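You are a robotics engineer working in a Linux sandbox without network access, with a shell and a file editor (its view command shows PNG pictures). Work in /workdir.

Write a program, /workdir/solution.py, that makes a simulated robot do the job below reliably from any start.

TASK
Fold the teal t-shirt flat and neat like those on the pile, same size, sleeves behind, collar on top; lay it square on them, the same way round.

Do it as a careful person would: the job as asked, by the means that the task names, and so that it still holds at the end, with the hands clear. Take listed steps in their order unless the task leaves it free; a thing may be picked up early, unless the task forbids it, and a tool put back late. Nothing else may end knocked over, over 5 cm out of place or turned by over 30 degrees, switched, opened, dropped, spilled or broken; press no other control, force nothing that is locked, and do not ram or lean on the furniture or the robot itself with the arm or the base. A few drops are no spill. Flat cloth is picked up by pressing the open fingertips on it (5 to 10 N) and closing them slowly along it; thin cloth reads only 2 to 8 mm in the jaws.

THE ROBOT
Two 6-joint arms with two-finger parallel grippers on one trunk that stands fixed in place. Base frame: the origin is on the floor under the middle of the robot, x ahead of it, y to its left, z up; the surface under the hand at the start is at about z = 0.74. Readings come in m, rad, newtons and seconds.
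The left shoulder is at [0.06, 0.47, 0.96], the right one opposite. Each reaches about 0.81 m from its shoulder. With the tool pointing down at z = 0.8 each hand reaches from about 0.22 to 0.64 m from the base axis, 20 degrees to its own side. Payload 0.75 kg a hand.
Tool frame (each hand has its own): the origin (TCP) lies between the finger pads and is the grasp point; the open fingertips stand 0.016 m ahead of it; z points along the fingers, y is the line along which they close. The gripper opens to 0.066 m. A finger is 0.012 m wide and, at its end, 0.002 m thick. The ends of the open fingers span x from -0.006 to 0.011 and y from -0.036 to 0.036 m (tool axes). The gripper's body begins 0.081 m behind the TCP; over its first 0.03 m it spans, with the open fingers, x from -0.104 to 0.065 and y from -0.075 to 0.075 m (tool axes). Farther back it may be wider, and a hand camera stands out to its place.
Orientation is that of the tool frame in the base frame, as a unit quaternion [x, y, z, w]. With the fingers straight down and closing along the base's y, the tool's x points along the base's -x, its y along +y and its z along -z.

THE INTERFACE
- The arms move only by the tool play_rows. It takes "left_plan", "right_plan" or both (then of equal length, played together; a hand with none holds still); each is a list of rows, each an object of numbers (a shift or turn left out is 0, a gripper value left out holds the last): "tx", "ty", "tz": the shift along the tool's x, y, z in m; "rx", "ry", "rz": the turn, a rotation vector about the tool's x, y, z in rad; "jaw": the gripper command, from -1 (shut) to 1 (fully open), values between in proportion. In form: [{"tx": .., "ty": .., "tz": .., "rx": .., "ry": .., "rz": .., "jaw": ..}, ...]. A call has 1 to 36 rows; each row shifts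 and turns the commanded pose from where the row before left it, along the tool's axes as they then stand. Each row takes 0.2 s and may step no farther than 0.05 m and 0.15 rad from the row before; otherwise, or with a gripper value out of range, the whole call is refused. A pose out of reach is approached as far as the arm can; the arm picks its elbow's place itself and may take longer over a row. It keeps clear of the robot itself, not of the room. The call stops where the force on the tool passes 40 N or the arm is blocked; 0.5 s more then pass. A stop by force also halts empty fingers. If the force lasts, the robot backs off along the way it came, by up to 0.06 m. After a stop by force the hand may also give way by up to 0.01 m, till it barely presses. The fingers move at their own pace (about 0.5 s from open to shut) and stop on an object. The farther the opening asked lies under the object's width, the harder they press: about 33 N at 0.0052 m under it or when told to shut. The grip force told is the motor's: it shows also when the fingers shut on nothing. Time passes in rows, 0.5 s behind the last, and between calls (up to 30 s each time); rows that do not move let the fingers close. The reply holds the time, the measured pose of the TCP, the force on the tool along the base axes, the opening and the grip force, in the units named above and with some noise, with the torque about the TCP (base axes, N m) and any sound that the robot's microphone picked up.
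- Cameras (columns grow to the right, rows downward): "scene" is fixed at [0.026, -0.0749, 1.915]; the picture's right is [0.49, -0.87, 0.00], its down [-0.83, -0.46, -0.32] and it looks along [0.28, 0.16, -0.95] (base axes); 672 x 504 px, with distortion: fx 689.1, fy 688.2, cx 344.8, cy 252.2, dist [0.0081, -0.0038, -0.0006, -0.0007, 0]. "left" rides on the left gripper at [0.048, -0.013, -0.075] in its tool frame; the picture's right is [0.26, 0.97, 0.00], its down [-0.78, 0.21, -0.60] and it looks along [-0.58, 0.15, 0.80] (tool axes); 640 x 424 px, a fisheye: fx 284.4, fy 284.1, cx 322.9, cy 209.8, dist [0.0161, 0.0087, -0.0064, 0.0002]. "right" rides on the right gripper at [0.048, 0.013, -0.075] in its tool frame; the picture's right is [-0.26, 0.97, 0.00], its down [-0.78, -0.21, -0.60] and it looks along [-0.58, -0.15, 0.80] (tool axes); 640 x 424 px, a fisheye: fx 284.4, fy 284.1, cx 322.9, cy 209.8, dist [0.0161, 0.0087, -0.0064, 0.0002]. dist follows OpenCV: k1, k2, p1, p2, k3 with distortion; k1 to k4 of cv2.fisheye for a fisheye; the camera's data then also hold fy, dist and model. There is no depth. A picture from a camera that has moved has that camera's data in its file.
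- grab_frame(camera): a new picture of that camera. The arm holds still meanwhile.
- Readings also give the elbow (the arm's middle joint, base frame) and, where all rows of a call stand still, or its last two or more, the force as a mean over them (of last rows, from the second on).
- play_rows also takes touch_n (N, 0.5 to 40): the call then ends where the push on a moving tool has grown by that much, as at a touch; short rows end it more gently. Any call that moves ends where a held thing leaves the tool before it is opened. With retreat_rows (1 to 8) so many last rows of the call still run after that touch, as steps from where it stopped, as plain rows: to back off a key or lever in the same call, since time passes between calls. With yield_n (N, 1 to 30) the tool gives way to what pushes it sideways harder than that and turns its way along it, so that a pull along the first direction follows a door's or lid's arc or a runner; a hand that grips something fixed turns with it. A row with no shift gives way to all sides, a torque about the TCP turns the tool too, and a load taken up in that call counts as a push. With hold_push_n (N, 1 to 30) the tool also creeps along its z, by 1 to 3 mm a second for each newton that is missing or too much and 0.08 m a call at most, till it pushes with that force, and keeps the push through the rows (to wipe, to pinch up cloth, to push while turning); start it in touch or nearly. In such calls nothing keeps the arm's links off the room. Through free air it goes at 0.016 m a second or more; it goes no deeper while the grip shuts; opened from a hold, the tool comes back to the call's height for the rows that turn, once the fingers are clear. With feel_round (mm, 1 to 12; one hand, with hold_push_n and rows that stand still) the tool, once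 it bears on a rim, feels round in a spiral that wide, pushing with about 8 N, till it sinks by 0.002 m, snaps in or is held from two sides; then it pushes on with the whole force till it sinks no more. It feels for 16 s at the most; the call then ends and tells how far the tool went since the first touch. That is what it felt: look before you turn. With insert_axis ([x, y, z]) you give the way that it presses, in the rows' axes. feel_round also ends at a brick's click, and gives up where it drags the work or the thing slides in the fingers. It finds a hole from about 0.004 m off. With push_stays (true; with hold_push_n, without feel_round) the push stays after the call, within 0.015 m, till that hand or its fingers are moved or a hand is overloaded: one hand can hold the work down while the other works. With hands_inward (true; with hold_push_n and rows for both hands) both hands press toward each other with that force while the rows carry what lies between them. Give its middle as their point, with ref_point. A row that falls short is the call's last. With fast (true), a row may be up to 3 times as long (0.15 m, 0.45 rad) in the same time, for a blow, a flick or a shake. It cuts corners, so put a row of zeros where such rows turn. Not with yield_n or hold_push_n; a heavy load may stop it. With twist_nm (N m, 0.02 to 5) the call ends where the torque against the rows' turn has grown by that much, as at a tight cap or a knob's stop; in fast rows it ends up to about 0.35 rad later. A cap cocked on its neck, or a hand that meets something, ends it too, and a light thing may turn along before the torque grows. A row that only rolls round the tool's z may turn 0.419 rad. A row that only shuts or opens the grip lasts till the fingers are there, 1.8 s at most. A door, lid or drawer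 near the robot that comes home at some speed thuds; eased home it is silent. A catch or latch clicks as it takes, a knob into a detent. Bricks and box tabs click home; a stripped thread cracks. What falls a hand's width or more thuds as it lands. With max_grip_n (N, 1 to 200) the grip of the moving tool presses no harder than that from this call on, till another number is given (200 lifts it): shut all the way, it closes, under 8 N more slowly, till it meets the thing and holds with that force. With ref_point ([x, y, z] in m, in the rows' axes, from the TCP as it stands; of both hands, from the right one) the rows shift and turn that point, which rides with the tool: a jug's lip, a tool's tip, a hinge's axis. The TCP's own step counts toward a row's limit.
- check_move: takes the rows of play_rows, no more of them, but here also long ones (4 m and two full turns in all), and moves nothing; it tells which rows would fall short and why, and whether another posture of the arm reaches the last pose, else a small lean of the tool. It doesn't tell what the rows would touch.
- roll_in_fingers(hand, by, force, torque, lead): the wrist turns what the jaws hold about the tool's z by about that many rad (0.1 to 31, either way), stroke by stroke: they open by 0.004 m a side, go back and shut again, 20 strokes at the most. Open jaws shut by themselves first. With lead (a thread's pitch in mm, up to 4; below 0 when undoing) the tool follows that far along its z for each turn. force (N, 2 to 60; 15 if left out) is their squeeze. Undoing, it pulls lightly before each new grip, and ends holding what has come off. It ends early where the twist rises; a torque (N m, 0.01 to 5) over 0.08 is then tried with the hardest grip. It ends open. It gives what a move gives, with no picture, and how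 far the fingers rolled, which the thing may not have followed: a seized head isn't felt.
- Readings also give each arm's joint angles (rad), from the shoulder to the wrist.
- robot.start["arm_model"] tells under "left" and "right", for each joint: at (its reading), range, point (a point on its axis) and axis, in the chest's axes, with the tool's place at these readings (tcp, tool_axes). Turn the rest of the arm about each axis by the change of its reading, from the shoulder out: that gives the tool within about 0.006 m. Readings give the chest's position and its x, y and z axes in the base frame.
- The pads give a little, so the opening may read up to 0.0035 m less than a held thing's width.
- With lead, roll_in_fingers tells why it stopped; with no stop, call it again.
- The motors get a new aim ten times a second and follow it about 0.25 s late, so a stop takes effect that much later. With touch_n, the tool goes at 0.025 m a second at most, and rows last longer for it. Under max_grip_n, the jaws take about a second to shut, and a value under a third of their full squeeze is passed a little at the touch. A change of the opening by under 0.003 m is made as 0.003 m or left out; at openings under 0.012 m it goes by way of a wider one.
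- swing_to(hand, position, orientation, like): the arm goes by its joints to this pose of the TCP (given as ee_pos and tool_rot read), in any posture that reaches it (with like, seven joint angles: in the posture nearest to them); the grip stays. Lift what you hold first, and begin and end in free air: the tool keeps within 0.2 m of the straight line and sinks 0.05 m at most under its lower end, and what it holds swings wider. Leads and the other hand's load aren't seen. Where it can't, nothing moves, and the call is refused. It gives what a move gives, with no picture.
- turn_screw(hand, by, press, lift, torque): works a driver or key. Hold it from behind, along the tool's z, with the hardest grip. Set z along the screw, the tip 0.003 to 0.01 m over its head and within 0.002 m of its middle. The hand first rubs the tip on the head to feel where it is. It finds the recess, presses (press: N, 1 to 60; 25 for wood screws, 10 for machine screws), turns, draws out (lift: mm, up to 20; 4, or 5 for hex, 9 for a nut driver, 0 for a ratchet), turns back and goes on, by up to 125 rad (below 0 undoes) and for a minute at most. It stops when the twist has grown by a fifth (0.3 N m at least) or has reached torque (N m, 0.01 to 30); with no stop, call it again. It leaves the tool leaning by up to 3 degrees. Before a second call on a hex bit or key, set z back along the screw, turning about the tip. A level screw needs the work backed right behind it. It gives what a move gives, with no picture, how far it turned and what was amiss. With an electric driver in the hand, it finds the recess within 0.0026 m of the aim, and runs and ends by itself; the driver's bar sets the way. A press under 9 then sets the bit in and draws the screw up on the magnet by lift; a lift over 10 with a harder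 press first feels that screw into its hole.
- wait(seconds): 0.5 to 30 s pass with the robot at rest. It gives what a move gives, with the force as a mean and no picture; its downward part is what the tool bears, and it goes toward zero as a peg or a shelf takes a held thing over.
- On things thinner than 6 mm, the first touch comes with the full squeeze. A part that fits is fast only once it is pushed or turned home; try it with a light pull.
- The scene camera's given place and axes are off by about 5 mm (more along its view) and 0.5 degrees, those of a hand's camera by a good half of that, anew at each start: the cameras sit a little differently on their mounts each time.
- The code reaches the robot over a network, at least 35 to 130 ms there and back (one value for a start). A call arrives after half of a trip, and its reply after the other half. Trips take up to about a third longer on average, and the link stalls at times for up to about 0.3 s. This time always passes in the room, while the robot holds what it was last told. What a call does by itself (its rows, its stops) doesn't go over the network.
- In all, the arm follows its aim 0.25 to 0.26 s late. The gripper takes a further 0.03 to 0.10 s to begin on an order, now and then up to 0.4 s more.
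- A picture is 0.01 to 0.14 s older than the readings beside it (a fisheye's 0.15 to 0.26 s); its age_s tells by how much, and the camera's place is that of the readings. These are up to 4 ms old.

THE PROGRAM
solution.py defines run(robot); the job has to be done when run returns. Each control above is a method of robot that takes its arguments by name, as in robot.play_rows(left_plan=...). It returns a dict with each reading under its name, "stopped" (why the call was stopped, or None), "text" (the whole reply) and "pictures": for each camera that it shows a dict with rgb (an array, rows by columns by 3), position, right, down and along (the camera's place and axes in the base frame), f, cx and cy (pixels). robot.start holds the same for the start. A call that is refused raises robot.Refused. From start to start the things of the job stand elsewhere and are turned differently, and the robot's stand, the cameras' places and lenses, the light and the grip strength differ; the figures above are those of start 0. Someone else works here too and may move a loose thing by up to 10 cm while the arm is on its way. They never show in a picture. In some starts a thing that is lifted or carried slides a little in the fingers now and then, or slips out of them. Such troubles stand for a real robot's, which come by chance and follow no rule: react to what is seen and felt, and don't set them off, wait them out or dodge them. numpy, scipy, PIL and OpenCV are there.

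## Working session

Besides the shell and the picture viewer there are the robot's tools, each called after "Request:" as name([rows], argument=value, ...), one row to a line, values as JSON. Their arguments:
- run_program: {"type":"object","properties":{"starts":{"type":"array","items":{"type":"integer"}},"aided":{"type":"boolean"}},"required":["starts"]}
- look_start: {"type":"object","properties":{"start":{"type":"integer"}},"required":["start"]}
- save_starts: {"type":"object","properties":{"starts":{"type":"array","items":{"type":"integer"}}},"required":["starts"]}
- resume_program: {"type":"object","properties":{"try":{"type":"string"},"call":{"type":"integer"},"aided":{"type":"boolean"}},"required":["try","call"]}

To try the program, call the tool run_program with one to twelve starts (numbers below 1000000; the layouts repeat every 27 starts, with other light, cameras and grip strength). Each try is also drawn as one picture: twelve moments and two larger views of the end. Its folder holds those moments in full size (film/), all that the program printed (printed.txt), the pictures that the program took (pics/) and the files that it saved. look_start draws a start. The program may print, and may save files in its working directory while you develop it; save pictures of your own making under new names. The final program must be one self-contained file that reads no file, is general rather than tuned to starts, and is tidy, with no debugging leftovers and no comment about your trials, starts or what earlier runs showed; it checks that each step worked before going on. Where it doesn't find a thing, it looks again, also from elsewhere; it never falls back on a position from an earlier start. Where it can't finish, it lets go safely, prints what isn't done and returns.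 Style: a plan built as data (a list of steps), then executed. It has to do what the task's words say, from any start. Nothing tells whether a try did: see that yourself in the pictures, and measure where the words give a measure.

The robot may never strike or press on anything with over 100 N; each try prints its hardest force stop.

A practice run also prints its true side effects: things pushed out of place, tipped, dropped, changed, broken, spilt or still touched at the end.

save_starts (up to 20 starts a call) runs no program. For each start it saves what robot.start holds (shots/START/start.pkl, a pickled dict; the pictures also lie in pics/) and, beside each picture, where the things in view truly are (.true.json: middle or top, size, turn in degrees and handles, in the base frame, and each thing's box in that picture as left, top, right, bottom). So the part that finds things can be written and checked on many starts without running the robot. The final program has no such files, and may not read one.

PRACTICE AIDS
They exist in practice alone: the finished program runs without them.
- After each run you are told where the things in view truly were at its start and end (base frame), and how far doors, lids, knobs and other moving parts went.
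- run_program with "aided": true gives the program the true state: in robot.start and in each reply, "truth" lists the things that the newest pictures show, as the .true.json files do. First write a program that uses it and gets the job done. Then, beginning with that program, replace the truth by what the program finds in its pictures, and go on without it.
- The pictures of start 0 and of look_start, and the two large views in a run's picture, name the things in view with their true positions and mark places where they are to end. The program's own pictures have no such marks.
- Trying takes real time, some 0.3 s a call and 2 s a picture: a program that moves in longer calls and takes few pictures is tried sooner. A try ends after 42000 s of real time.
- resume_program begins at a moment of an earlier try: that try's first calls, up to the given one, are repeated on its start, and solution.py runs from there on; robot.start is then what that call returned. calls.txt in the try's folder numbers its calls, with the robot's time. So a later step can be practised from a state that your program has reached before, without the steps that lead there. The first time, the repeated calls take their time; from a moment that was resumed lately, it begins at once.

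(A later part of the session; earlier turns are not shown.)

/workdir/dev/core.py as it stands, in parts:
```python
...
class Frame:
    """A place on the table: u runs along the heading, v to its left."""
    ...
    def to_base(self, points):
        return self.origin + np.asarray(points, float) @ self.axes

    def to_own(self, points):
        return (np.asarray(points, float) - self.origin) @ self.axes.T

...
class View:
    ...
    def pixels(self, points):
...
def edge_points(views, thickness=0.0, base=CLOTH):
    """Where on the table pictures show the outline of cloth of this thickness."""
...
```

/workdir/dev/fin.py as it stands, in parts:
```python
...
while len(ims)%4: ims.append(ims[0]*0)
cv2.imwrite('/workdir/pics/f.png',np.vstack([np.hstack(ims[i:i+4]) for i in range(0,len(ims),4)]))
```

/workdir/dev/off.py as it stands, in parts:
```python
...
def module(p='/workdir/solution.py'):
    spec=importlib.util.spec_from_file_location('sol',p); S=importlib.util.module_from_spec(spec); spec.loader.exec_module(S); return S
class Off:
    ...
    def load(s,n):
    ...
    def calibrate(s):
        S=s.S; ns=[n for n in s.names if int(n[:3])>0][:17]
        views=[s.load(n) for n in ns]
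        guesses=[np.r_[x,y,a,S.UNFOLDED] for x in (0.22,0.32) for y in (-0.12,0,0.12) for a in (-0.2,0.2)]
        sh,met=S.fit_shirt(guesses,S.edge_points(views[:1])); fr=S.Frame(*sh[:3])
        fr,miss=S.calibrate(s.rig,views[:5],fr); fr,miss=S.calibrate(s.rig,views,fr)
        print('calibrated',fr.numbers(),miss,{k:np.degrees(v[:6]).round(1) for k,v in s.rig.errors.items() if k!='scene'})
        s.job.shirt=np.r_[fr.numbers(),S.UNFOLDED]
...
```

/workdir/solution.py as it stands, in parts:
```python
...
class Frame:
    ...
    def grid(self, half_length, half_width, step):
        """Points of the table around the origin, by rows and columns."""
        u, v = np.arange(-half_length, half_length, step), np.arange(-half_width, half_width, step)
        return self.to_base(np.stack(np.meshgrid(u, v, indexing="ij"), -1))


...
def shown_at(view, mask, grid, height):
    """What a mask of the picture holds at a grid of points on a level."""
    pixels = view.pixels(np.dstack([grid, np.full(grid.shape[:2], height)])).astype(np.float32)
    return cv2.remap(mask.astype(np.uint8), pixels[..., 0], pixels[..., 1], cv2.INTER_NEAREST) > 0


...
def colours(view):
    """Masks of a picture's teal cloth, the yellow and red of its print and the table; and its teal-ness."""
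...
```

View /workdir/pics/m.png

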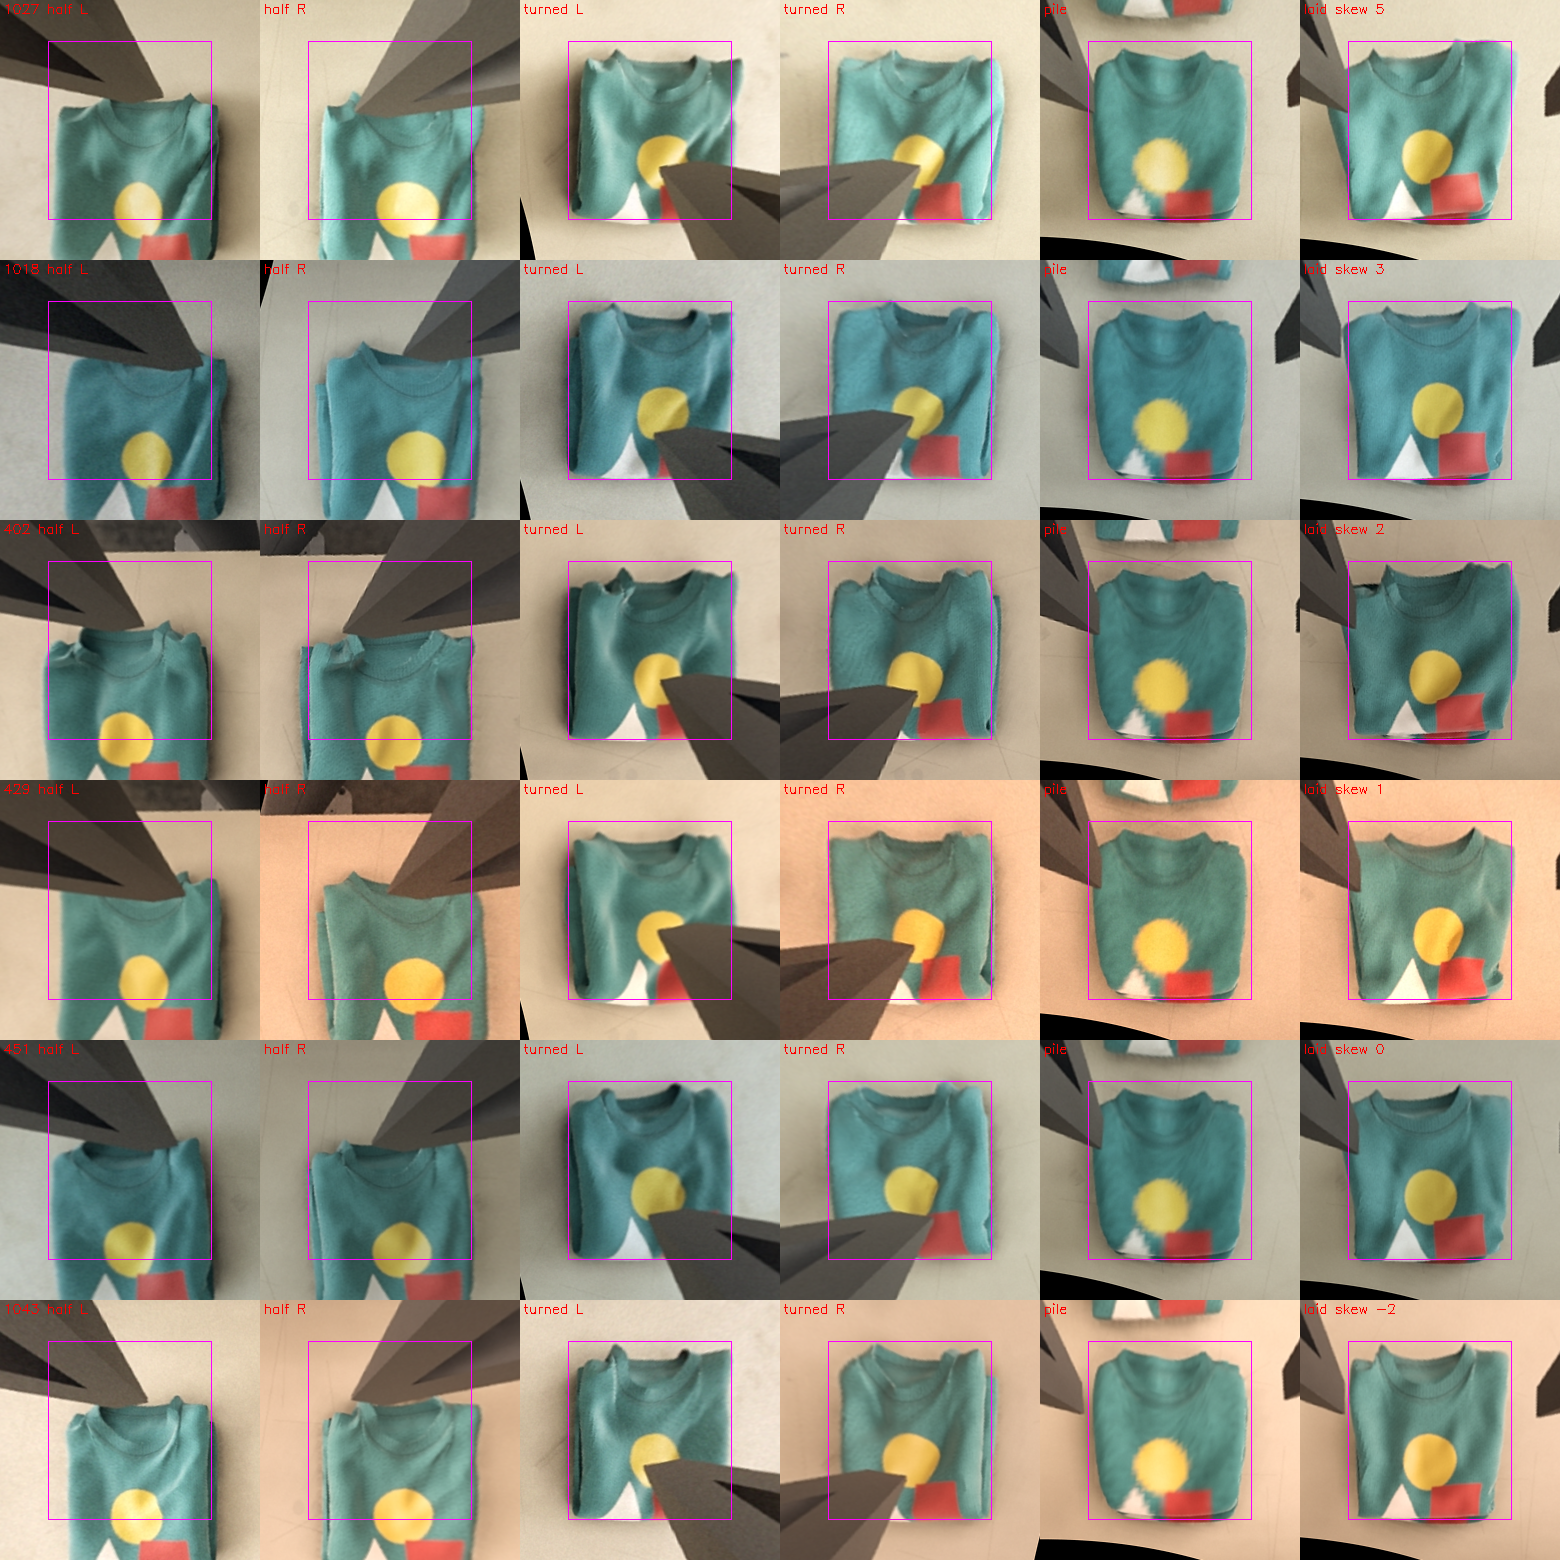

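Request:
run_program(starts=[1048,1049,1050,1051,1052,1053,1054,1055,1056,1057,1058,1059])

```text
start 1048: the program ran to its end; ended at 489 s after 311 calls; force stops 0; side effects: none; picture: runs/083_start1048/film.png
truly, at the start (base frame, m): teal t-shirt middle [0.417, -0.041, 0.742], its own corners (two of the hem, then the upper outer ends) [[0.239, -0.181, 0.742], [0.23, 0.088, 0.745], [0.498, 0.171, 0.743], [0.511, -0.247, 0.743]], the middle of its top edge [0.577, -0.036, 0.742], 100% lying open; folded teal t-shirt middle [0.404, -0.407, 0.77], turned -50.0 degrees
truly, at the end (base frame, m): teal t-shirt middle [0.403, -0.418, 0.793], its own corners (two of the hem, then the upper outer ends) [[0.44, -0.351, 0.793], [0.468, -0.397, 0.792], [0.429, -0.37, 0.787], [0.451, -0.422, 0.799]], the middle of its top edge [0.465, -0.36, 0.79], 28% lying open; folded teal t-shirt middle [0.404, -0.415, 0.77], turned -50.0 degrees; folded teal t-shirt middle [0.403, -0.42, 0.75], turned -50.0 degrees
The shirt lies folded on the pile.

start 1049: the program ran to its end; ended at 563 s after 352 calls; force stops 0; side effects: none; picture: runs/083_start1049/film.png
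truly, at the start (base frame, m): teal t-shirt middle [0.415, -0.08, 0.742], its own corners (two of the hem, then the upper outer ends) [[0.23, -0.212, 0.742], [0.235, 0.057, 0.745], [0.506, 0.128, 0.743], [0.499, -0.291, 0.743]], the middle of its top edge [0.575, -0.083, 0.742], 100% lying open; folded teal t-shirt middle [0.351, -0.44, 0.77], turned -73.0 degrees; folded teal t-shirt middle [0.352, -0.444, 0.75], turned -75.0 degrees
truly, at the end (base frame, m): teal t-shirt middle [0.357, -0.447, 0.794], its own corners (two of the hem, then the upper outer ends) [[0.412, -0.396, 0.794], [0.433, -0.482, 0.795], [0.411, -0.448, 0.785], [0.404, -0.45, 0.805]], the middle of its top edge [0.43, -0.422, 0.786], 29% lying open; folded teal t-shirt middle [0.356, -0.445, 0.77], turned -72.0 degrees; folded teal t-shirt middle [0.354, -0.442, 0.75], turned -72.0 degrees
Trying to fold the shirt in half: the shirt is not where it was.
The shirt lies folded on the pile.

start 1050: the program ran to its end; ended at 483 s after 314 calls; force stops 0; side effects: none; picture: runs/083_start1050/film.png
truly, at the start (base frame, m): teal t-shirt middle [0.524, 0.125, 0.742], its own corners (two of the hem, then the upper outer ends) [[0.309, 0.054, 0.742], [0.394, 0.31, 0.745], [0.673, 0.296, 0.743], [0.542, -0.101, 0.743]], the middle of its top edge [0.677, 0.074, 0.742], 100% lying open; folded teal t-shirt middle [0.421, -0.265, 0.77], turned -81.0 degrees; folded teal t-shirt middle [0.421, -0.269, 0.75], turned -84.0 degrees
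truly, at the end (base frame, m): teal t-shirt middle [0.419, -0.274, 0.793], its own corners (two of the hem, then the upper outer ends) [[0.481, -0.216, 0.794], [0.484, -0.295, 0.793], [0.466, -0.256, 0.785], [0.446, -0.28, 0.793]], the middle of its top edge [0.505, -0.258, 0.782], 29% lying open; folded teal t-shirt middle [0.425, -0.272, 0.77], turned -82.0 degrees; folded teal t-shirt middle [0.423, -0.271, 0.75], turned -81.0 degrees
The shirt lies folded on the pile.

start 1051: the program ran to its end; ended at 490 s after 314 calls; force stops 0; side effects: none; picture: runs/083_start1051/film.png
truly, at the start (base frame, m): teal t-shirt middle [0.39, 0.072, 0.742], its own corners (two of the hem, then the upper outer ends) [[0.2, -0.052, 0.742], [0.216, 0.217, 0.745], [0.49, 0.275, 0.743], [0.465, -0.142, 0.743]], the middle of its top edge [0.55, 0.062, 0.742], 100% lying open; folded teal t-shirt middle [0.432, -0.287, 0.77], turned -70.0 degrees; folded teal t-shirt middle [0.432, -0.29, 0.75], turned -73.0 degrees
truly, at the end (base frame, m): teal t-shirt middle [0.428, -0.297, 0.793], its own corners (two of the hem, then the upper outer ends) [[0.489, -0.249, 0.79], [0.494, -0.284, 0.794], [0.471, -0.266, 0.788], [0.48, -0.318, 0.796]], the middle of its top edge [0.505, -0.271, 0.79], 27% lying open; folded teal t-shirt middle [0.424, -0.293, 0.77], turned -71.0 degrees; folded teal t-shirt middle [0.43, -0.29, 0.75], turned -72.0 degrees
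The shirt lies folded on the pile.

start 1052: the program ran to its end; ended at 497 s after 312 calls; force stops 0; side effects: none; picture: runs/083_start1052/film.png
truly, at the start (base frame, m): teal t-shirt middle [0.376, -0.117, 0.742], its own corners (two of the hem, then the upper outer ends) [[0.208, -0.269, 0.742], [0.181, -0.001, 0.745], [0.442, 0.1, 0.743], [0.484, -0.316, 0.743]], the middle of its top edge [0.536, -0.101, 0.742], 100% lying open; folded teal t-shirt middle [0.34, -0.521, 0.77], turned -100.0 degrees; folded teal t-shirt middle [0.335, -0.536, 0.75], turned -103.0 degrees
truly, at the end (base frame, m): teal t-shirt middle [0.328, -0.525, 0.793], its own corners (two of the hem, then the upper outer ends) [[0.41, -0.504, 0.79], [0.384, -0.566, 0.79], [0.349, -0.571, 0.797], [0.351, -0.561, 0.804]], the middle of its top edge [0.414, -0.537, 0.787], 28% lying open; folded teal t-shirt middle [0.33, -0.524, 0.77], turned -104.0 degrees; folded teal t-shirt middle [0.326, -0.536, 0.75], turned -105.0 degrees
The shirt lies folded on the pile.

start 1053: the program ran to its end; ended at 487 s after 314 calls; force stops 0; side effects: none; picture: runs/083_start1053/film.png
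truly, at the start (base frame, m): teal t-shirt middle [0.407, 0.119, 0.742], its own corners (two of the hem, then the upper outer ends) [[0.21, 0.006, 0.742], [0.241, 0.273, 0.745], [0.518, 0.316, 0.743], [0.47, -0.099, 0.743]], the middle of its top edge [0.566, 0.1, 0.742], 100% lying open; folded teal t-shirt middle [0.454, -0.296, 0.77], turned -77.0 degrees; folded teal t-shirt middle [0.454, -0.299, 0.75], turned -79.0 degrees
truly, at the end (base frame, m): teal t-shirt middle [0.453, -0.304, 0.793], its own corners (two of the hem, then the upper outer ends) [[0.521, -0.271, 0.79], [0.518, -0.317, 0.792], [0.501, -0.321, 0.788], [0.501, -0.328, 0.802]], the middle of its top edge [0.534, -0.282, 0.784], 28% lying open; folded teal t-shirt middle [0.456, -0.301, 0.77], turned -81.0 degrees; folded teal t-shirt middle [0.455, -0.3, 0.75], turned -81.0 degrees
The shirt lies folded on the pile.

start 1054: the program ran to its end; ended at 504 s after 311 calls; force stops 0; side effects: none; picture: runs/083_start1054/film.png
truly, at the start (base frame, m): teal t-shirt middle [0.375, 0.033, 0.742], its own corners (two of the hem, then the upper outer ends) [[0.194, -0.104, 0.742], [0.191, 0.165, 0.745], [0.46, 0.243, 0.743], [0.465, -0.175, 0.743]], the middle of its top edge [0.535, 0.035, 0.742], 100% lying open; folded teal t-shirt middle [0.444, -0.388, 0.77], turned -122.0 degrees; folded teal t-shirt middle [0.436, -0.393, 0.75], turned -124.0 degrees
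truly, at the end (base frame, m): teal t-shirt middle [0.435, -0.394, 0.794], its own corners (two of the hem, then the upper outer ends) [[0.509, -0.406, 0.794], [0.476, -0.455, 0.796], [0.479, -0.411, 0.791], [0.47, -0.43, 0.801]], the middle of its top edge [0.508, -0.436, 0.782], 29% lying open; folded teal t-shirt middle [0.438, -0.394, 0.77], turned -121.0 degrees; folded teal t-shirt middle [0.433, -0.397, 0.75], turned -120.0 degrees
The shirt lies folded on the pile.

start 1055: the program ran to its end; ended at 495 s after 314 calls; force stops 0; side effects: none; picture: runs/083_start1055/film.png
truly, at the start (base frame, m): teal t-shirt middle [0.466, 0.088, 0.742], its own corners (two of the hem, then the upper outer ends) [[0.323, -0.087, 0.742], [0.257, 0.174, 0.745], [0.5, 0.312, 0.743], [0.603, -0.093, 0.743]], the middle of its top edge [0.622, 0.127, 0.742], 100% lying open; folded teal t-shirt middle [0.537, -0.288, 0.77], turned -111.0 degrees; folded teal t-shirt middle [0.53, -0.3, 0.75], turned -113.0 degrees
truly, at the end (base frame, m): teal t-shirt middle [0.523, -0.296, 0.793], its own corners (two of the hem, then the upper outer ends) [[0.598, -0.274, 0.788], [0.584, -0.345, 0.798], [0.547, -0.284, 0.785], [0.566, -0.326, 0.797]], the middle of its top edge [0.61, -0.307, 0.784], 29% lying open; folded teal t-shirt middle [0.527, -0.297, 0.77], turned -100.0 degrees; folded teal t-shirt middle [0.523, -0.305, 0.75], turned -100.0 degrees
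The shirt lies folded on the pile.

start 1056: the program ran to its end; ended at 489 s after 314 calls; force stops 0; side effects: none; picture: runs/083_start1056/film.png
truly, at the start (base frame, m): teal t-shirt middle [0.43, 0.125, 0.742], its own corners (two of the hem, then the upper outer ends) [[0.241, -0.001, 0.742], [0.254, 0.268, 0.745], [0.527, 0.329, 0.743], [0.507, -0.088, 0.743]], the middle of its top edge [0.59, 0.117, 0.742], 100% lying open; folded teal t-shirt middle [0.387, -0.222, 0.77], turned -92.0 degrees; folded teal t-shirt middle [0.384, -0.233, 0.75], turned -95.0 degrees
truly, at the end (base frame, m): teal t-shirt middle [0.387, -0.223, 0.793], its own corners (two of the hem, then the upper outer ends) [[0.452, -0.192, 0.79], [0.448, -0.245, 0.796], [0.438, -0.218, 0.785], [0.435, -0.244, 0.801]], the middle of its top edge [0.474, -0.224, 0.782], 29% lying open; folded teal t-shirt middle [0.39, -0.227, 0.77], turned -92.0 degrees; folded teal t-shirt middle [0.386, -0.23, 0.75], turned -92.0 degrees
The shirt lies folded on the pile.

start 1057: the program ran to its end; ended at 485 s after 320 calls; force stops 0; side effects: none; picture: runs/083_start1057/film.png
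truly, at the start (base frame, m): teal t-shirt middle [0.436, 0.083, 0.742], its own corners (two of the hem, then the upper outer ends) [[0.232, -0.016, 0.742], [0.281, 0.249, 0.745], [0.56, 0.273, 0.743], [0.484, -0.138, 0.743]], the middle of its top edge [0.594, 0.054, 0.742], 100% lying open; folded teal t-shirt middle [0.383, -0.227, 0.77], turned -98.0 degrees; folded teal t-shirt middle [0.378, -0.242, 0.75], turned -100.0 degrees
truly, at the end (base frame, m): teal t-shirt middle [0.378, -0.237, 0.793], its own corners (two of the hem, then the upper outer ends) [[0.446, -0.215, 0.797], [0.431, -0.265, 0.79], [0.416, -0.233, 0.785], [0.433, -0.254, 0.799]], the middle of its top edge [0.463, -0.247, 0.782], 30% lying open; folded teal t-shirt middle [0.38, -0.234, 0.77], turned -97.0 degrees; folded teal t-shirt middle [0.376, -0.241, 0.75], turned -96.0 degrees
The shirt lies folded on the pile.

start 1058: the program ran to its end; ended at 497 s after 314 calls; force stops 0; side effects: none; picture: runs/083_start1058/film.png
truly, at the start (base frame, m): teal t-shirt middle [0.454, 0.048, 0.742], its own corners (two of the hem, then the upper outer ends) [[0.243, -0.034, 0.742], [0.314, 0.225, 0.745], [0.594, 0.227, 0.743], [0.484, -0.177, 0.743]], the middle of its top edge [0.61, 0.006, 0.742], 100% lying open; folded teal t-shirt middle [0.369, -0.343, 0.77], turned -68.0 degrees; folded teal t-shirt middle [0.369, -0.346, 0.75], turned -71.0 degrees
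truly, at the end (base frame, m): teal t-shirt middle [0.364, -0.35, 0.794], its own corners (two of the hem, then the upper outer ends) [[0.419, -0.301, 0.79], [0.452, -0.363, 0.794], [0.419, -0.331, 0.785], [0.406, -0.374, 0.805]], the middle of its top edge [0.44, -0.313, 0.786], 28% lying open; folded teal t-shirt middle [0.364, -0.35, 0.77], turned -72.0 degrees; folded teal t-shirt middle [0.364, -0.349, 0.75], turned -71.0 degrees
The shirt lies folded on the pile.

start 1059: the program ran to its end; ended at 498 s after 328 calls; force stops 0; side effects: none; picture: runs/083_start1059/film.png
truly, at the start (base frame, m): teal t-shirt middle [0.467, 0.061, 0.742], its own corners (two of the hem, then the upper outer ends) [[0.288, -0.079, 0.742], [0.281, 0.19, 0.745], [0.549, 0.272, 0.743], [0.56, -0.146, 0.743]], the middle of its top edge [0.627, 0.065, 0.742], 100% lying open; folded teal t-shirt middle [0.392, -0.375, 0.77], turned -59.0 degrees; folded teal t-shirt middle [0.393, -0.382, 0.75], turned -62.0 degrees
truly, at the end (base frame, m): teal t-shirt middle [0.398, -0.377, 0.793], its own corners (two of the hem, then the upper outer ends) [[0.455, -0.325, 0.789], [0.471, -0.369, 0.792], [0.413, -0.333, 0.792], [0.436, -0.402, 0.803]], the middle of its top edge [0.473, -0.338, 0.792], 27% lying open; folded teal t-shirt middle [0.401, -0.378, 0.77], turned -63.0 degrees; folded teal t-shirt middle [0.399, -0.38, 0.75], turned -63.0 degrees
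The shirt lies folded on the pile.
```

Request:
save_starts(starts=[1048,1049,1050,1051,1052,1053,1054,1055,1056,1057,1058,1059])

```text
shots/1048: start.pkl, pics/000_scene.true.json, pics/000_right.true.json, pics/000_left.true.json
shots/1049: start.pkl, pics/000_scene.true.json, pics/000_right.true.json, pics/000_left.true.json
shots/1050: start.pkl, pics/000_scene.true.json, pics/000_right.true.json, pics/000_left.true.json
shots/1051: start.pkl, pics/000_scene.true.json, pics/000_right.true.json, pics/000_left.true.json
shots/1052: start.pkl, pics/000_scene.true.json, pics/000_right.true.json, pics/000_left.true.json
shots/1053: start.pkl, pics/000_scene.true.json, pics/000_right.true.json, pics/000_left.true.json
shots/1054: start.pkl, pics/000_scene.true.json, pics/000_right.true.json, pics/000_left.true.json
shots/1055: start.pkl, pics/000_scene.true.json, pics/000_right.true.json, pics/000_left.true.json
shots/1056: start.pkl, pics/000_scene.true.json, pics/000_right.true.json, pics/000_left.true.json
shots/1057: start.pkl, pics/000_scene.true.json, pics/000_right.true.json, pics/000_left.true.json
shots/1058: start.pkl, pics/000_scene.true.json, pics/000_right.true.json, pics/000_left.true.json
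shots/1059: start.pkl, pics/000_scene.true.json, pics/000_right.true.json, pics/000_left.true.json
```

```bash
cd /workdir/dev; cat > fin2.py <<'EOF'
from off import *
S=module(); D=S.DEG
# start: (top pile shirt at start x,y,yaw), (top pile shirt at end), (folded shirt's middle at end), (neck at end)
T={1048:((.404,-.407,-50),(.404,-.415,-50),(.403,-.418),(.465,-.36)),
1049:((.351,-.44,-73),(.356,-.445,-72),(.357,-.447),(.43,-.422)),
1050:((.421,-.265,-81),(.425,-.272,-82),(.419,-.274),(.505,-.258)),
1051:((.432,-.287,-70),(.424,-.293,-71),(.428,-.297),(.505,-.271)),
1052:((.34,-.521,-100),(.33,-.524,-104),(.328,-.525),(.414,-.537)),
1053:((.454,-.296,-77),(.456,-.301,-81),(.453,-.304),(.534,-.282)),
1054:((.444,-.388,-122),(.438,-.394,-121),(.435,-.394),(.508,-.436)),
1055:((.537,-.288,-111),(.527,-.297,-100),(.523,-.296),(.61,-.307)),
1056:((.387,-.222,-92),(.39,-.227,-92),(.387,-.223),(.474,-.224)),
1057:((.383,-.227,-98),(.38,-.234,-97),(.378,-.237),(.463,-.247)),
1058:((.369,-.343,-68),(.364,-.35,-72),(.364,-.35),(.44,-.313)),
1059:((.392,-.375,-59),(.401,-.378,-63),(.398,-.377),(.473,-.338))}
ims=[]
for st,(p0,p1,c,neck) in T.items():
    o=Off(S,'083',st); o.calibrate(); fr=S.Frame(p1[0],p1[1],(p1[2]+90)*D); vs=[o.load(n) for n in o.names[-3:]]; v=vs[-1]
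    e=fr.to_own(S.edge_points(vs,0.02,0.78)); e=e[np.abs(e).max(1)<0.16]; lo,hi=np.percentile(e,(1,99),axis=0)
    a,b=S.PILE_SIZE/2; res=0.0007; u=0.13-np.arange(372)*res
    g=fr.to_base(np.stack(np.meshgrid(u,u,indexing='ij'),-1)); m=v.pixels(np.dstack([g,np.full(g.shape[:2],0.795)])).astype(np.float32)
    im=cv2.remap(v.rgb[:,:,::-1].copy(),m[...,0],m[...,1],cv2.INTER_CUBIC)
    for k,col in ((0,(255,0,255)),(0.025,(0,140,255))): cv2.rectangle(im,(int((0.13-b-k)/res),int((0.13-a-k)/res)),(int((0.13+b+k)/res),int((0.13+a+k)/res)),col,1)
    cv2.putText(im,'%d %.3f x %.3f'%(st,*(hi-lo)),(5,15),0,0.5,(0,0,255),1); ims.append(im)
    print(st,'size',hi-lo,'edges beyond pile mm',np.round(np.r_[hi-(a,b),-lo-(a,b)]*1000),'middle off',np.round(fr.to_own(c)*1000),'neck',np.round(fr.to_own(neck)*1000),'pile moved mm/deg',round(np.hypot(p1[0]-p0[0],p1[1]-p0[1])*1000),p1[2]-p0[2])
cv2.imwrite('/workdir/pics/f.png',np.vstack([np.hstack(ims[i:i+4]) for i in range(0,len(ims),4)]))
EOF
sleep 20; ls ../shots/1059/start.pkl && python3 fin2.py | grep -v ^calib
```

```text
../shots/1059/start.pkl
1048 size [0.18  0.163] edges beyond pile mm [ 1. -1.  1.  1.] middle off [-3. -2.] neck [82.  3.] pile moved mm/deg 8 0
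1049 size [0.185 0.185] edges beyond pile mm [ 1. 10.  6. 13.] middle off [ 0. -2.] neck [77. -1.] pile moved mm/deg 7 1
1050 size [0.182 0.173] edges beyond pile mm [2. 7. 2. 3.] middle off [-6. -1.] neck [81.  3.] pile moved mm/deg 8 -1
1051 size [0.177 0.168] edges beyond pile mm [-3. -6.  3. 11.] middle off [ 2. -5.] neck [84. -6.] pile moved mm/deg 10 -1
1052 size [0.186 0.17 ] edges beyond pile mm [6. 3. 2. 4.] middle off [-2. -1.] neck [85.  8.] pile moved mm/deg 10 -4
1053 size [0.182 0.167] edges beyond pile mm [0. 3. 3. 1.] middle off [-3. -2.] neck [80.  7.] pile moved mm/deg 5 -4
1054 size [0.183 0.174] edges beyond pile mm [-1. -2.  7. 13.] middle off [-3. -2.] neck [82.  0.] pile moved mm/deg 8 1
1055 size [0.186 0.169] edges beyond pile mm [-2.  3. 10.  3.] middle off [-4.  0.] neck [83.  5.] pile moved mm/deg 13 11
1056 size [0.185 0.17 ] edges beyond pile mm [ 8. 11. -1. -4.] middle off [-3.  4.] neck [84.  6.] pile moved mm/deg 6 0
1057 size [0.185 0.185] edges beyond pile mm [-3.  7. 10. 15.] middle off [-2. -3.] neck [84. -3.] pile moved mm/deg 8 1
1058 size [0.186 0.167] edges beyond pile mm [-6. -5. 14.  9.] middle off [0. 0.] neck [84. 12.] pile moved mm/deg 9 -4
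1059 size [0.181 0.154] edges beyond pile mm [-10. -10.  13.   1.] middle off [-2.  2.] neck [82.  3.] pile moved mm/deg 9 -4
```

View /workdir/pics/f.png

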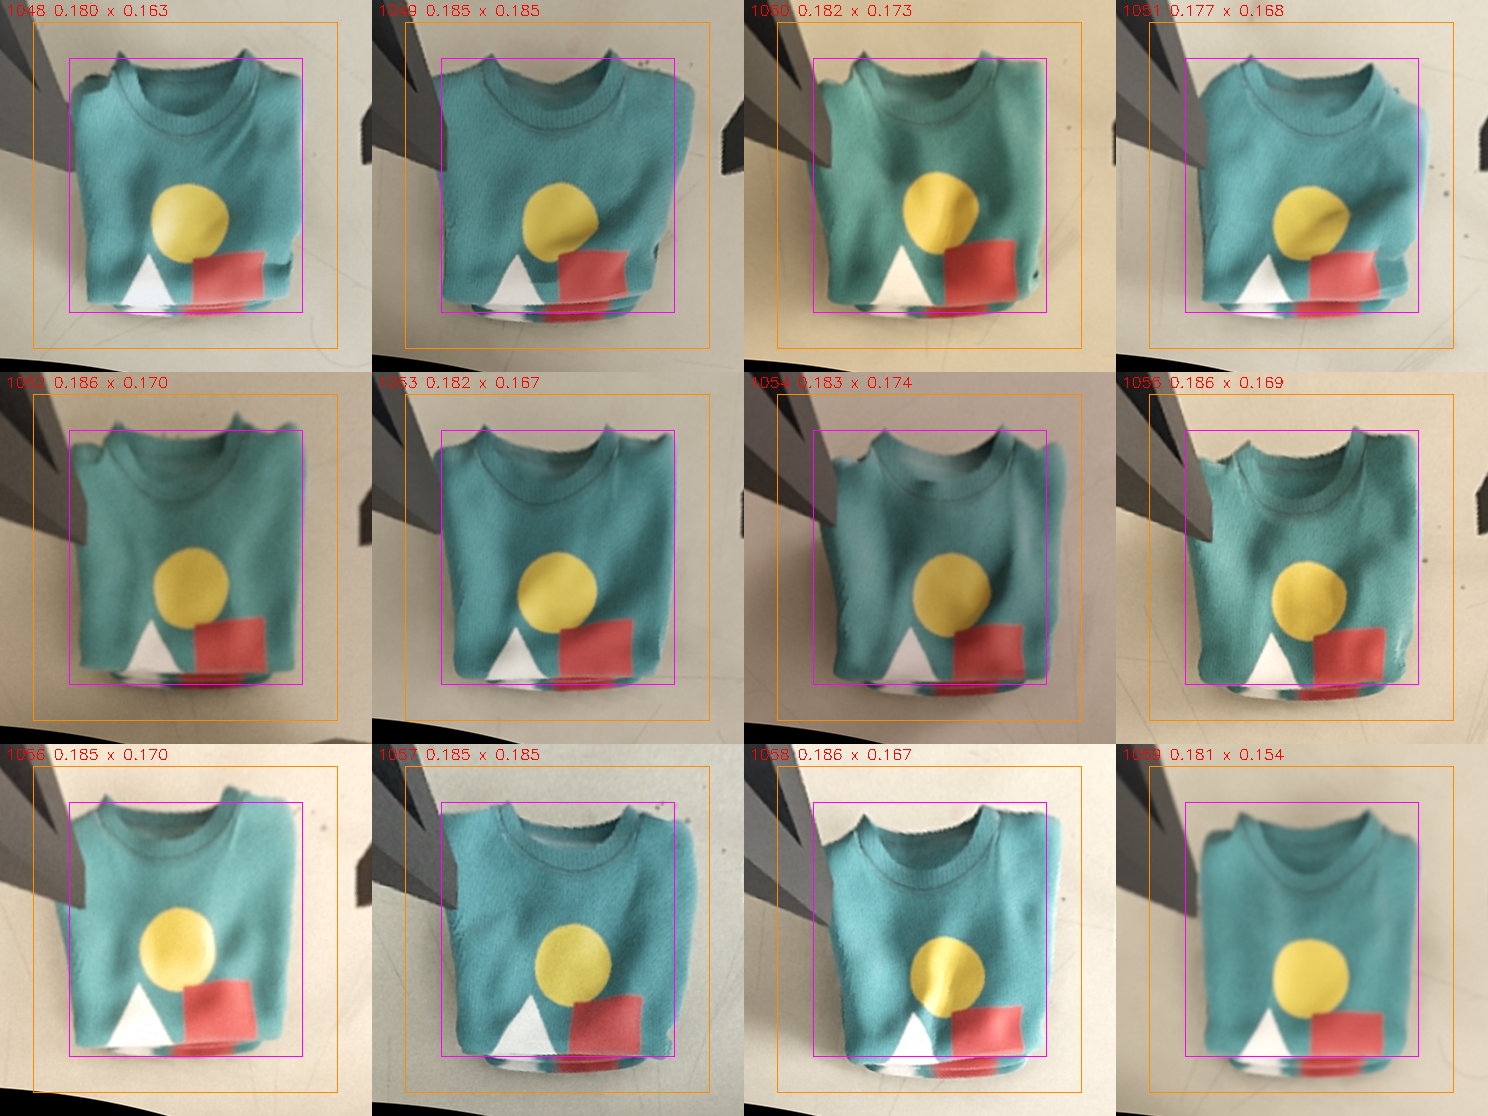

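View /workdir/runs/083_start1049/film.png

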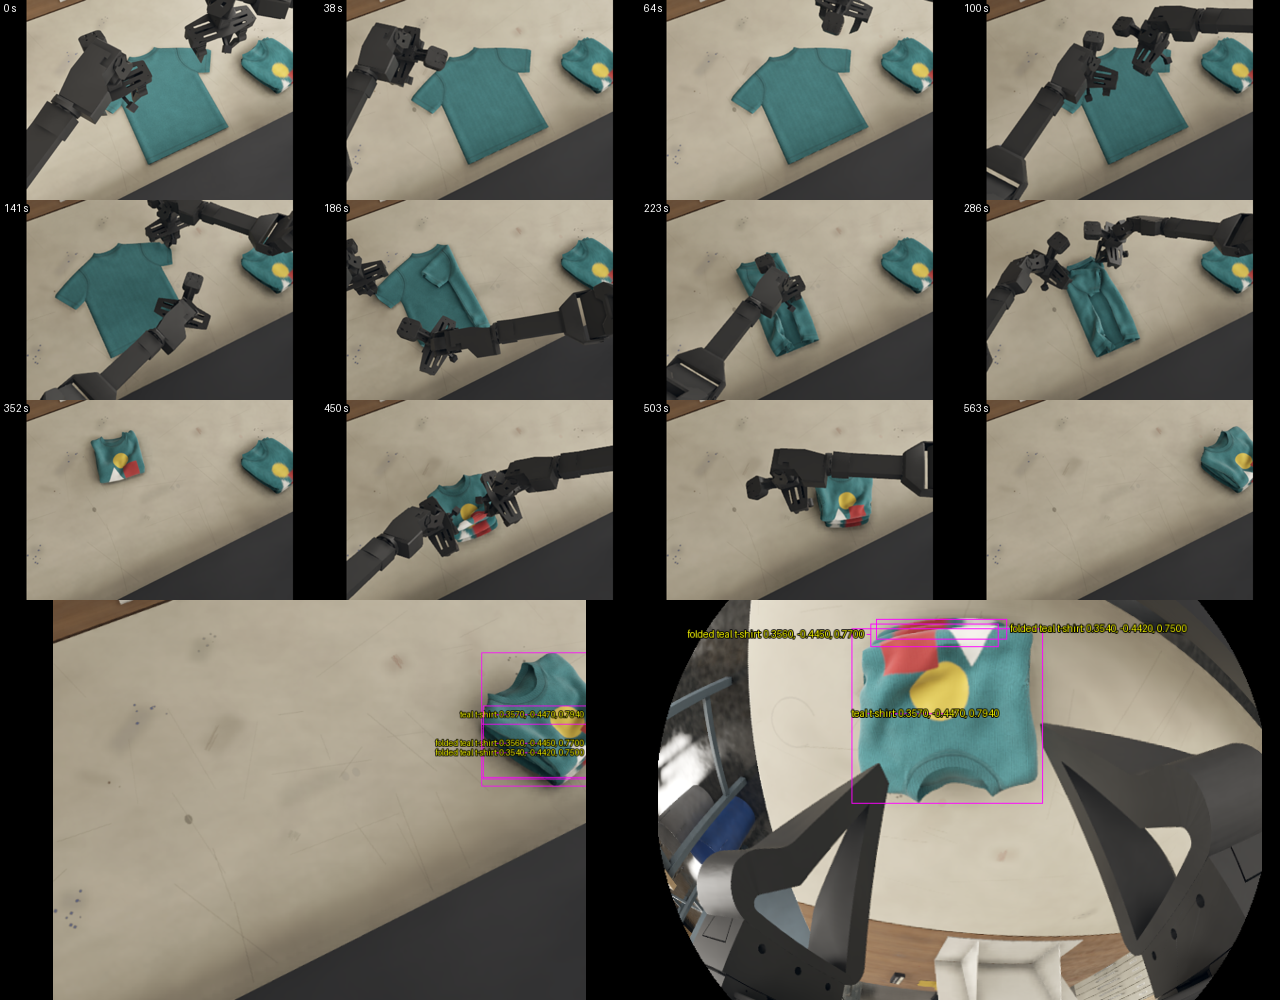

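```bash
cd /workdir/dev; cat > o49.py <<'EOF'
from off import *
S=module(); o=Off(S,'083',1049); o.calibrate()
for n in o.names:
    if 'scene' in n and 150<int(n[:3])<270:
        v=o.load(n); g=S.Frame(0.45,0,0).grid(0.3,0.28,0.002); p=g[S.shown_at(v,S.colours(v)['teal'],g,0.75)]; print(n,len(p),p.mean(0),p.min(0),p.max(0))
print(' '.join(n for n in o.names if 150<int(n[:3])<270))
EOF
python3 o49.py; cd /workdir; cmp solution.py runs/083_start1059/solution.py && echo "same as tried"; python3 -m py_compile solution.py && echo compiles; grep -nE "DEV|say\(|tag\(|truth|open\(|pickle|imread|imwrite|V\.get|probe\(|TODO" solution.py; grep -nE "^(import|from) " solution.py; grep -n "print(" solution.py; sed -n 1,32p solution.py; sed -n 212,242p solution.py; tail -50 solution.py
```

```text
calibrated [ 0.23  -0.075 -0.01 ] 0.00051783564491911 {'left': array([ 0.2, -0.3,  0.9, -1.8,  0.4,  2.9]), 'right': array([-1.2, -0.3,  0.4,  4.2, -0.1, -0.2])}
162_scene 12589 [0.464 0.029] [ 0.296 -0.054] [0.642 0.11 ]
182_scene 12234 [0.424 0.009] [ 0.256 -0.068] [0.596 0.084]
207_scene 12233 [0.424 0.009] [ 0.256 -0.068] [0.596 0.084]
220_scene 13752 [0.51  0.001] [ 0.328 -0.1  ] [0.694 0.082]
236_scene 5076 [0.389 0.008] [ 0.308 -0.068] [0.486 0.088]
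257_scene 4525 [0.615 0.002] [ 0.51  -0.084] [0.696 0.088]
156_left 159_right 162_scene 165_left 176_left 180_right 182_scene 185_left 187_right 195_right 198_right 201_left 205_right 207_scene 210_left 212_right 220_scene 222_left 224_right 230_left 234_right 236_scene 239_left 251_left 254_right 257_scene 260_left
same as tried
compiles
1024:        between = (0.2, 0) if self.is_open(OTHER[side]) else (0.24, SIDE[side] * 0.05)
1033:    def is_open(self, side):
1065:        if self.is_open(side):
7:import itertools
9:import numpy as np
10:import cv2
11:from scipy.spatial.transform import Rotation
1279:            print(f"Trying to {name}: {trouble}.")
1288:        print("The shirt lies folded on the pile.")
1294:    print("Not done: " + "; ".join(name for name, _, _ in undone) + ".")
"""Fold the teal t-shirt and lay it square on the pile.

The sides are folded over the back and the shoulders onto the hem. Both hands have to reach the
pile to lay the shirt on it, so the pile is slid in front of the robot and then pushed back to
its place. PLAN, at the end of the file, lists the steps.
"""
import itertools

import numpy as np
import cv2
from scipy.spatial.transform import Rotation

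HANDS = ("left", "right")
SIDE = {"left": 1.0, "right": -1.0}
OTHER = {"left": "right", "right": "left"}
TABLE = 0.74            # height of the table top
CLOTH = TABLE + 0.003   # height of the edge of a flat garment
PILE_HEIGHT = 0.04
PILE_SIZE = np.array([0.178, 0.163])
STACK_HEIGHT = 0.068    # of the pile with the shirt on it
PILE_EDGE = TABLE + PILE_HEIGHT - 0.01   # height at which the pile's outline is seen
TIP = 0.016             # the fingertips stand this far ahead of the TCP
FULL_OPENING = 0.066
TEAL = np.array([0.6, 1.0, 0.985])      # red, green and blue of the cloth in neutral light
DEG = np.pi / 180


def mirrored(half):
    return np.array(half + [(u, -v) for u, v in half[::-1]])


# Outlines as (toward the collar, sideways): the open t-shirt from its hem, a folded one from its middle.


def how_teal(image):
    red, green, blue = image.transpose(2, 0, 1)
    return (np.minimum(green, blue) - red) / (np.maximum(green, blue) + 25) * (blue < 1.3 * green)


def neutral_gains(rgb):
    """The gains that take out a picture's colour cast, judged by the cloth in it; None if it shows too little."""
    image = cv2.blur(rgb.astype(np.float32), (5, 5))
    teal = cv2.erode(how_teal(image), np.ones((5, 5)))
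    cloth = image[teal > max(0.07, 0.7 * np.percentile(teal, 99))]
    return tuple(TEAL / np.median(cloth / cloth[:, 1:2], 0)) if len(cloth) > 0.02 * teal.size else None


def colours(view):
    """Masks of a picture's teal cloth, the yellow and red of its print and the table; and its teal-ness."""
    taken = cv2.GaussianBlur(view.rgb.astype(np.float32), (0, 0), 0.8)
    image = np.where(taken.max(2, keepdims=True) > 250, taken, taken * np.float32(view.gains or 1))
    red, green, blue = image.transpose(2, 0, 1)
    teal = cv2.morphologyEx((how_teal(image) > 0.12).astype(np.uint8), cv2.MORPH_OPEN, np.ones((3, 3))) > 0
    level = np.median(green[teal]) if teal.any() else 120.0
    bright = (green > 0.92 * level) | (green > 0.65 * level) & (red > 1.1 * blue)
    table = (how_teal(image) < 0.08) & bright & (blue > 0.55 * red) & (green > 0.75 * red)
    tint = np.median(blue[table] / green[table]) if table.any() else 0.88
    return {"teal": teal, "red": (red > 1.5 * green + 10) & (blue > 0.7 * green),
            "yellow": (blue < 0.86 * tint * green - 6) & (red > 0.9 * green) & (red < 1.3 * green),
            "table": table, "tealness": taken[..., 1:].mean(2) - taken[..., 0]}


def cloth_edges(view, spacing=4):
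        self.slide_pile(home, (0.034, 22 * DEG))


# ---------------------------------------------------------------- the plan

LET_GO = ("let go", Job.let_go, {})
PUT_BACK = ("put the pile back in its place", Job.return_pile, {})
PLAN = [
    ("find the shirt and the pile", Job.survey, {}),
    ("make room for the folding", Job.make_room, {}),
    ("fold the side by the pile", Job.fold_side, {"by_pile": True, "hinges": (0.088, 0.071), "within": 0.014}),
    ("fold the other side", Job.fold_side, {"by_pile": False, "hinges": (0.082, 0.074), "within": 0.025}),
    ("fold the shirt in half", Job.fold_in_half, {}),
    ("turn it the pile's way round", Job.turn_round, {}),
    ("bring the pile up to it", Job.fetch_pile, {}),
    ("lay it on the pile", Job.lay_on_pile, {}),
    ("have it lie square", Job.check_stack, {}),
    PUT_BACK,
    ("leave the shirt lying square", Job.check_stack, {}),
]
ATTEMPTS = 4


def carry_out(job, name, action, arguments):
    """Do one step; where it goes wrong, let go, look again and repeat it. Tells whether it was done."""
    for attempt in range(ATTEMPTS):
        try:
            if attempt:
                job.let_go()
                job.look_again()
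            job.aim = None
            action(job, **arguments)
            return True
        except (Trouble, job.rig.robot.Refused, ValueError, IndexError) as trouble:
            print(f"Trying to {name}: {trouble}.")
    return False


def run(robot):
    job, undone = Job(robot), list(PLAN)
    while undone and carry_out(job, *undone[0]):
        undone.pop(0)
    if not undone:
        print("The shirt lies folded on the pile.")
        return
    carry_out(job, *LET_GO)
    if PUT_BACK in undone and carry_out(job, *PUT_BACK):
        undone.remove(PUT_BACK)
    carry_out(job, *LET_GO)
    print("Not done: " + "; ".join(name for name, _, _ in undone) + ".")
```

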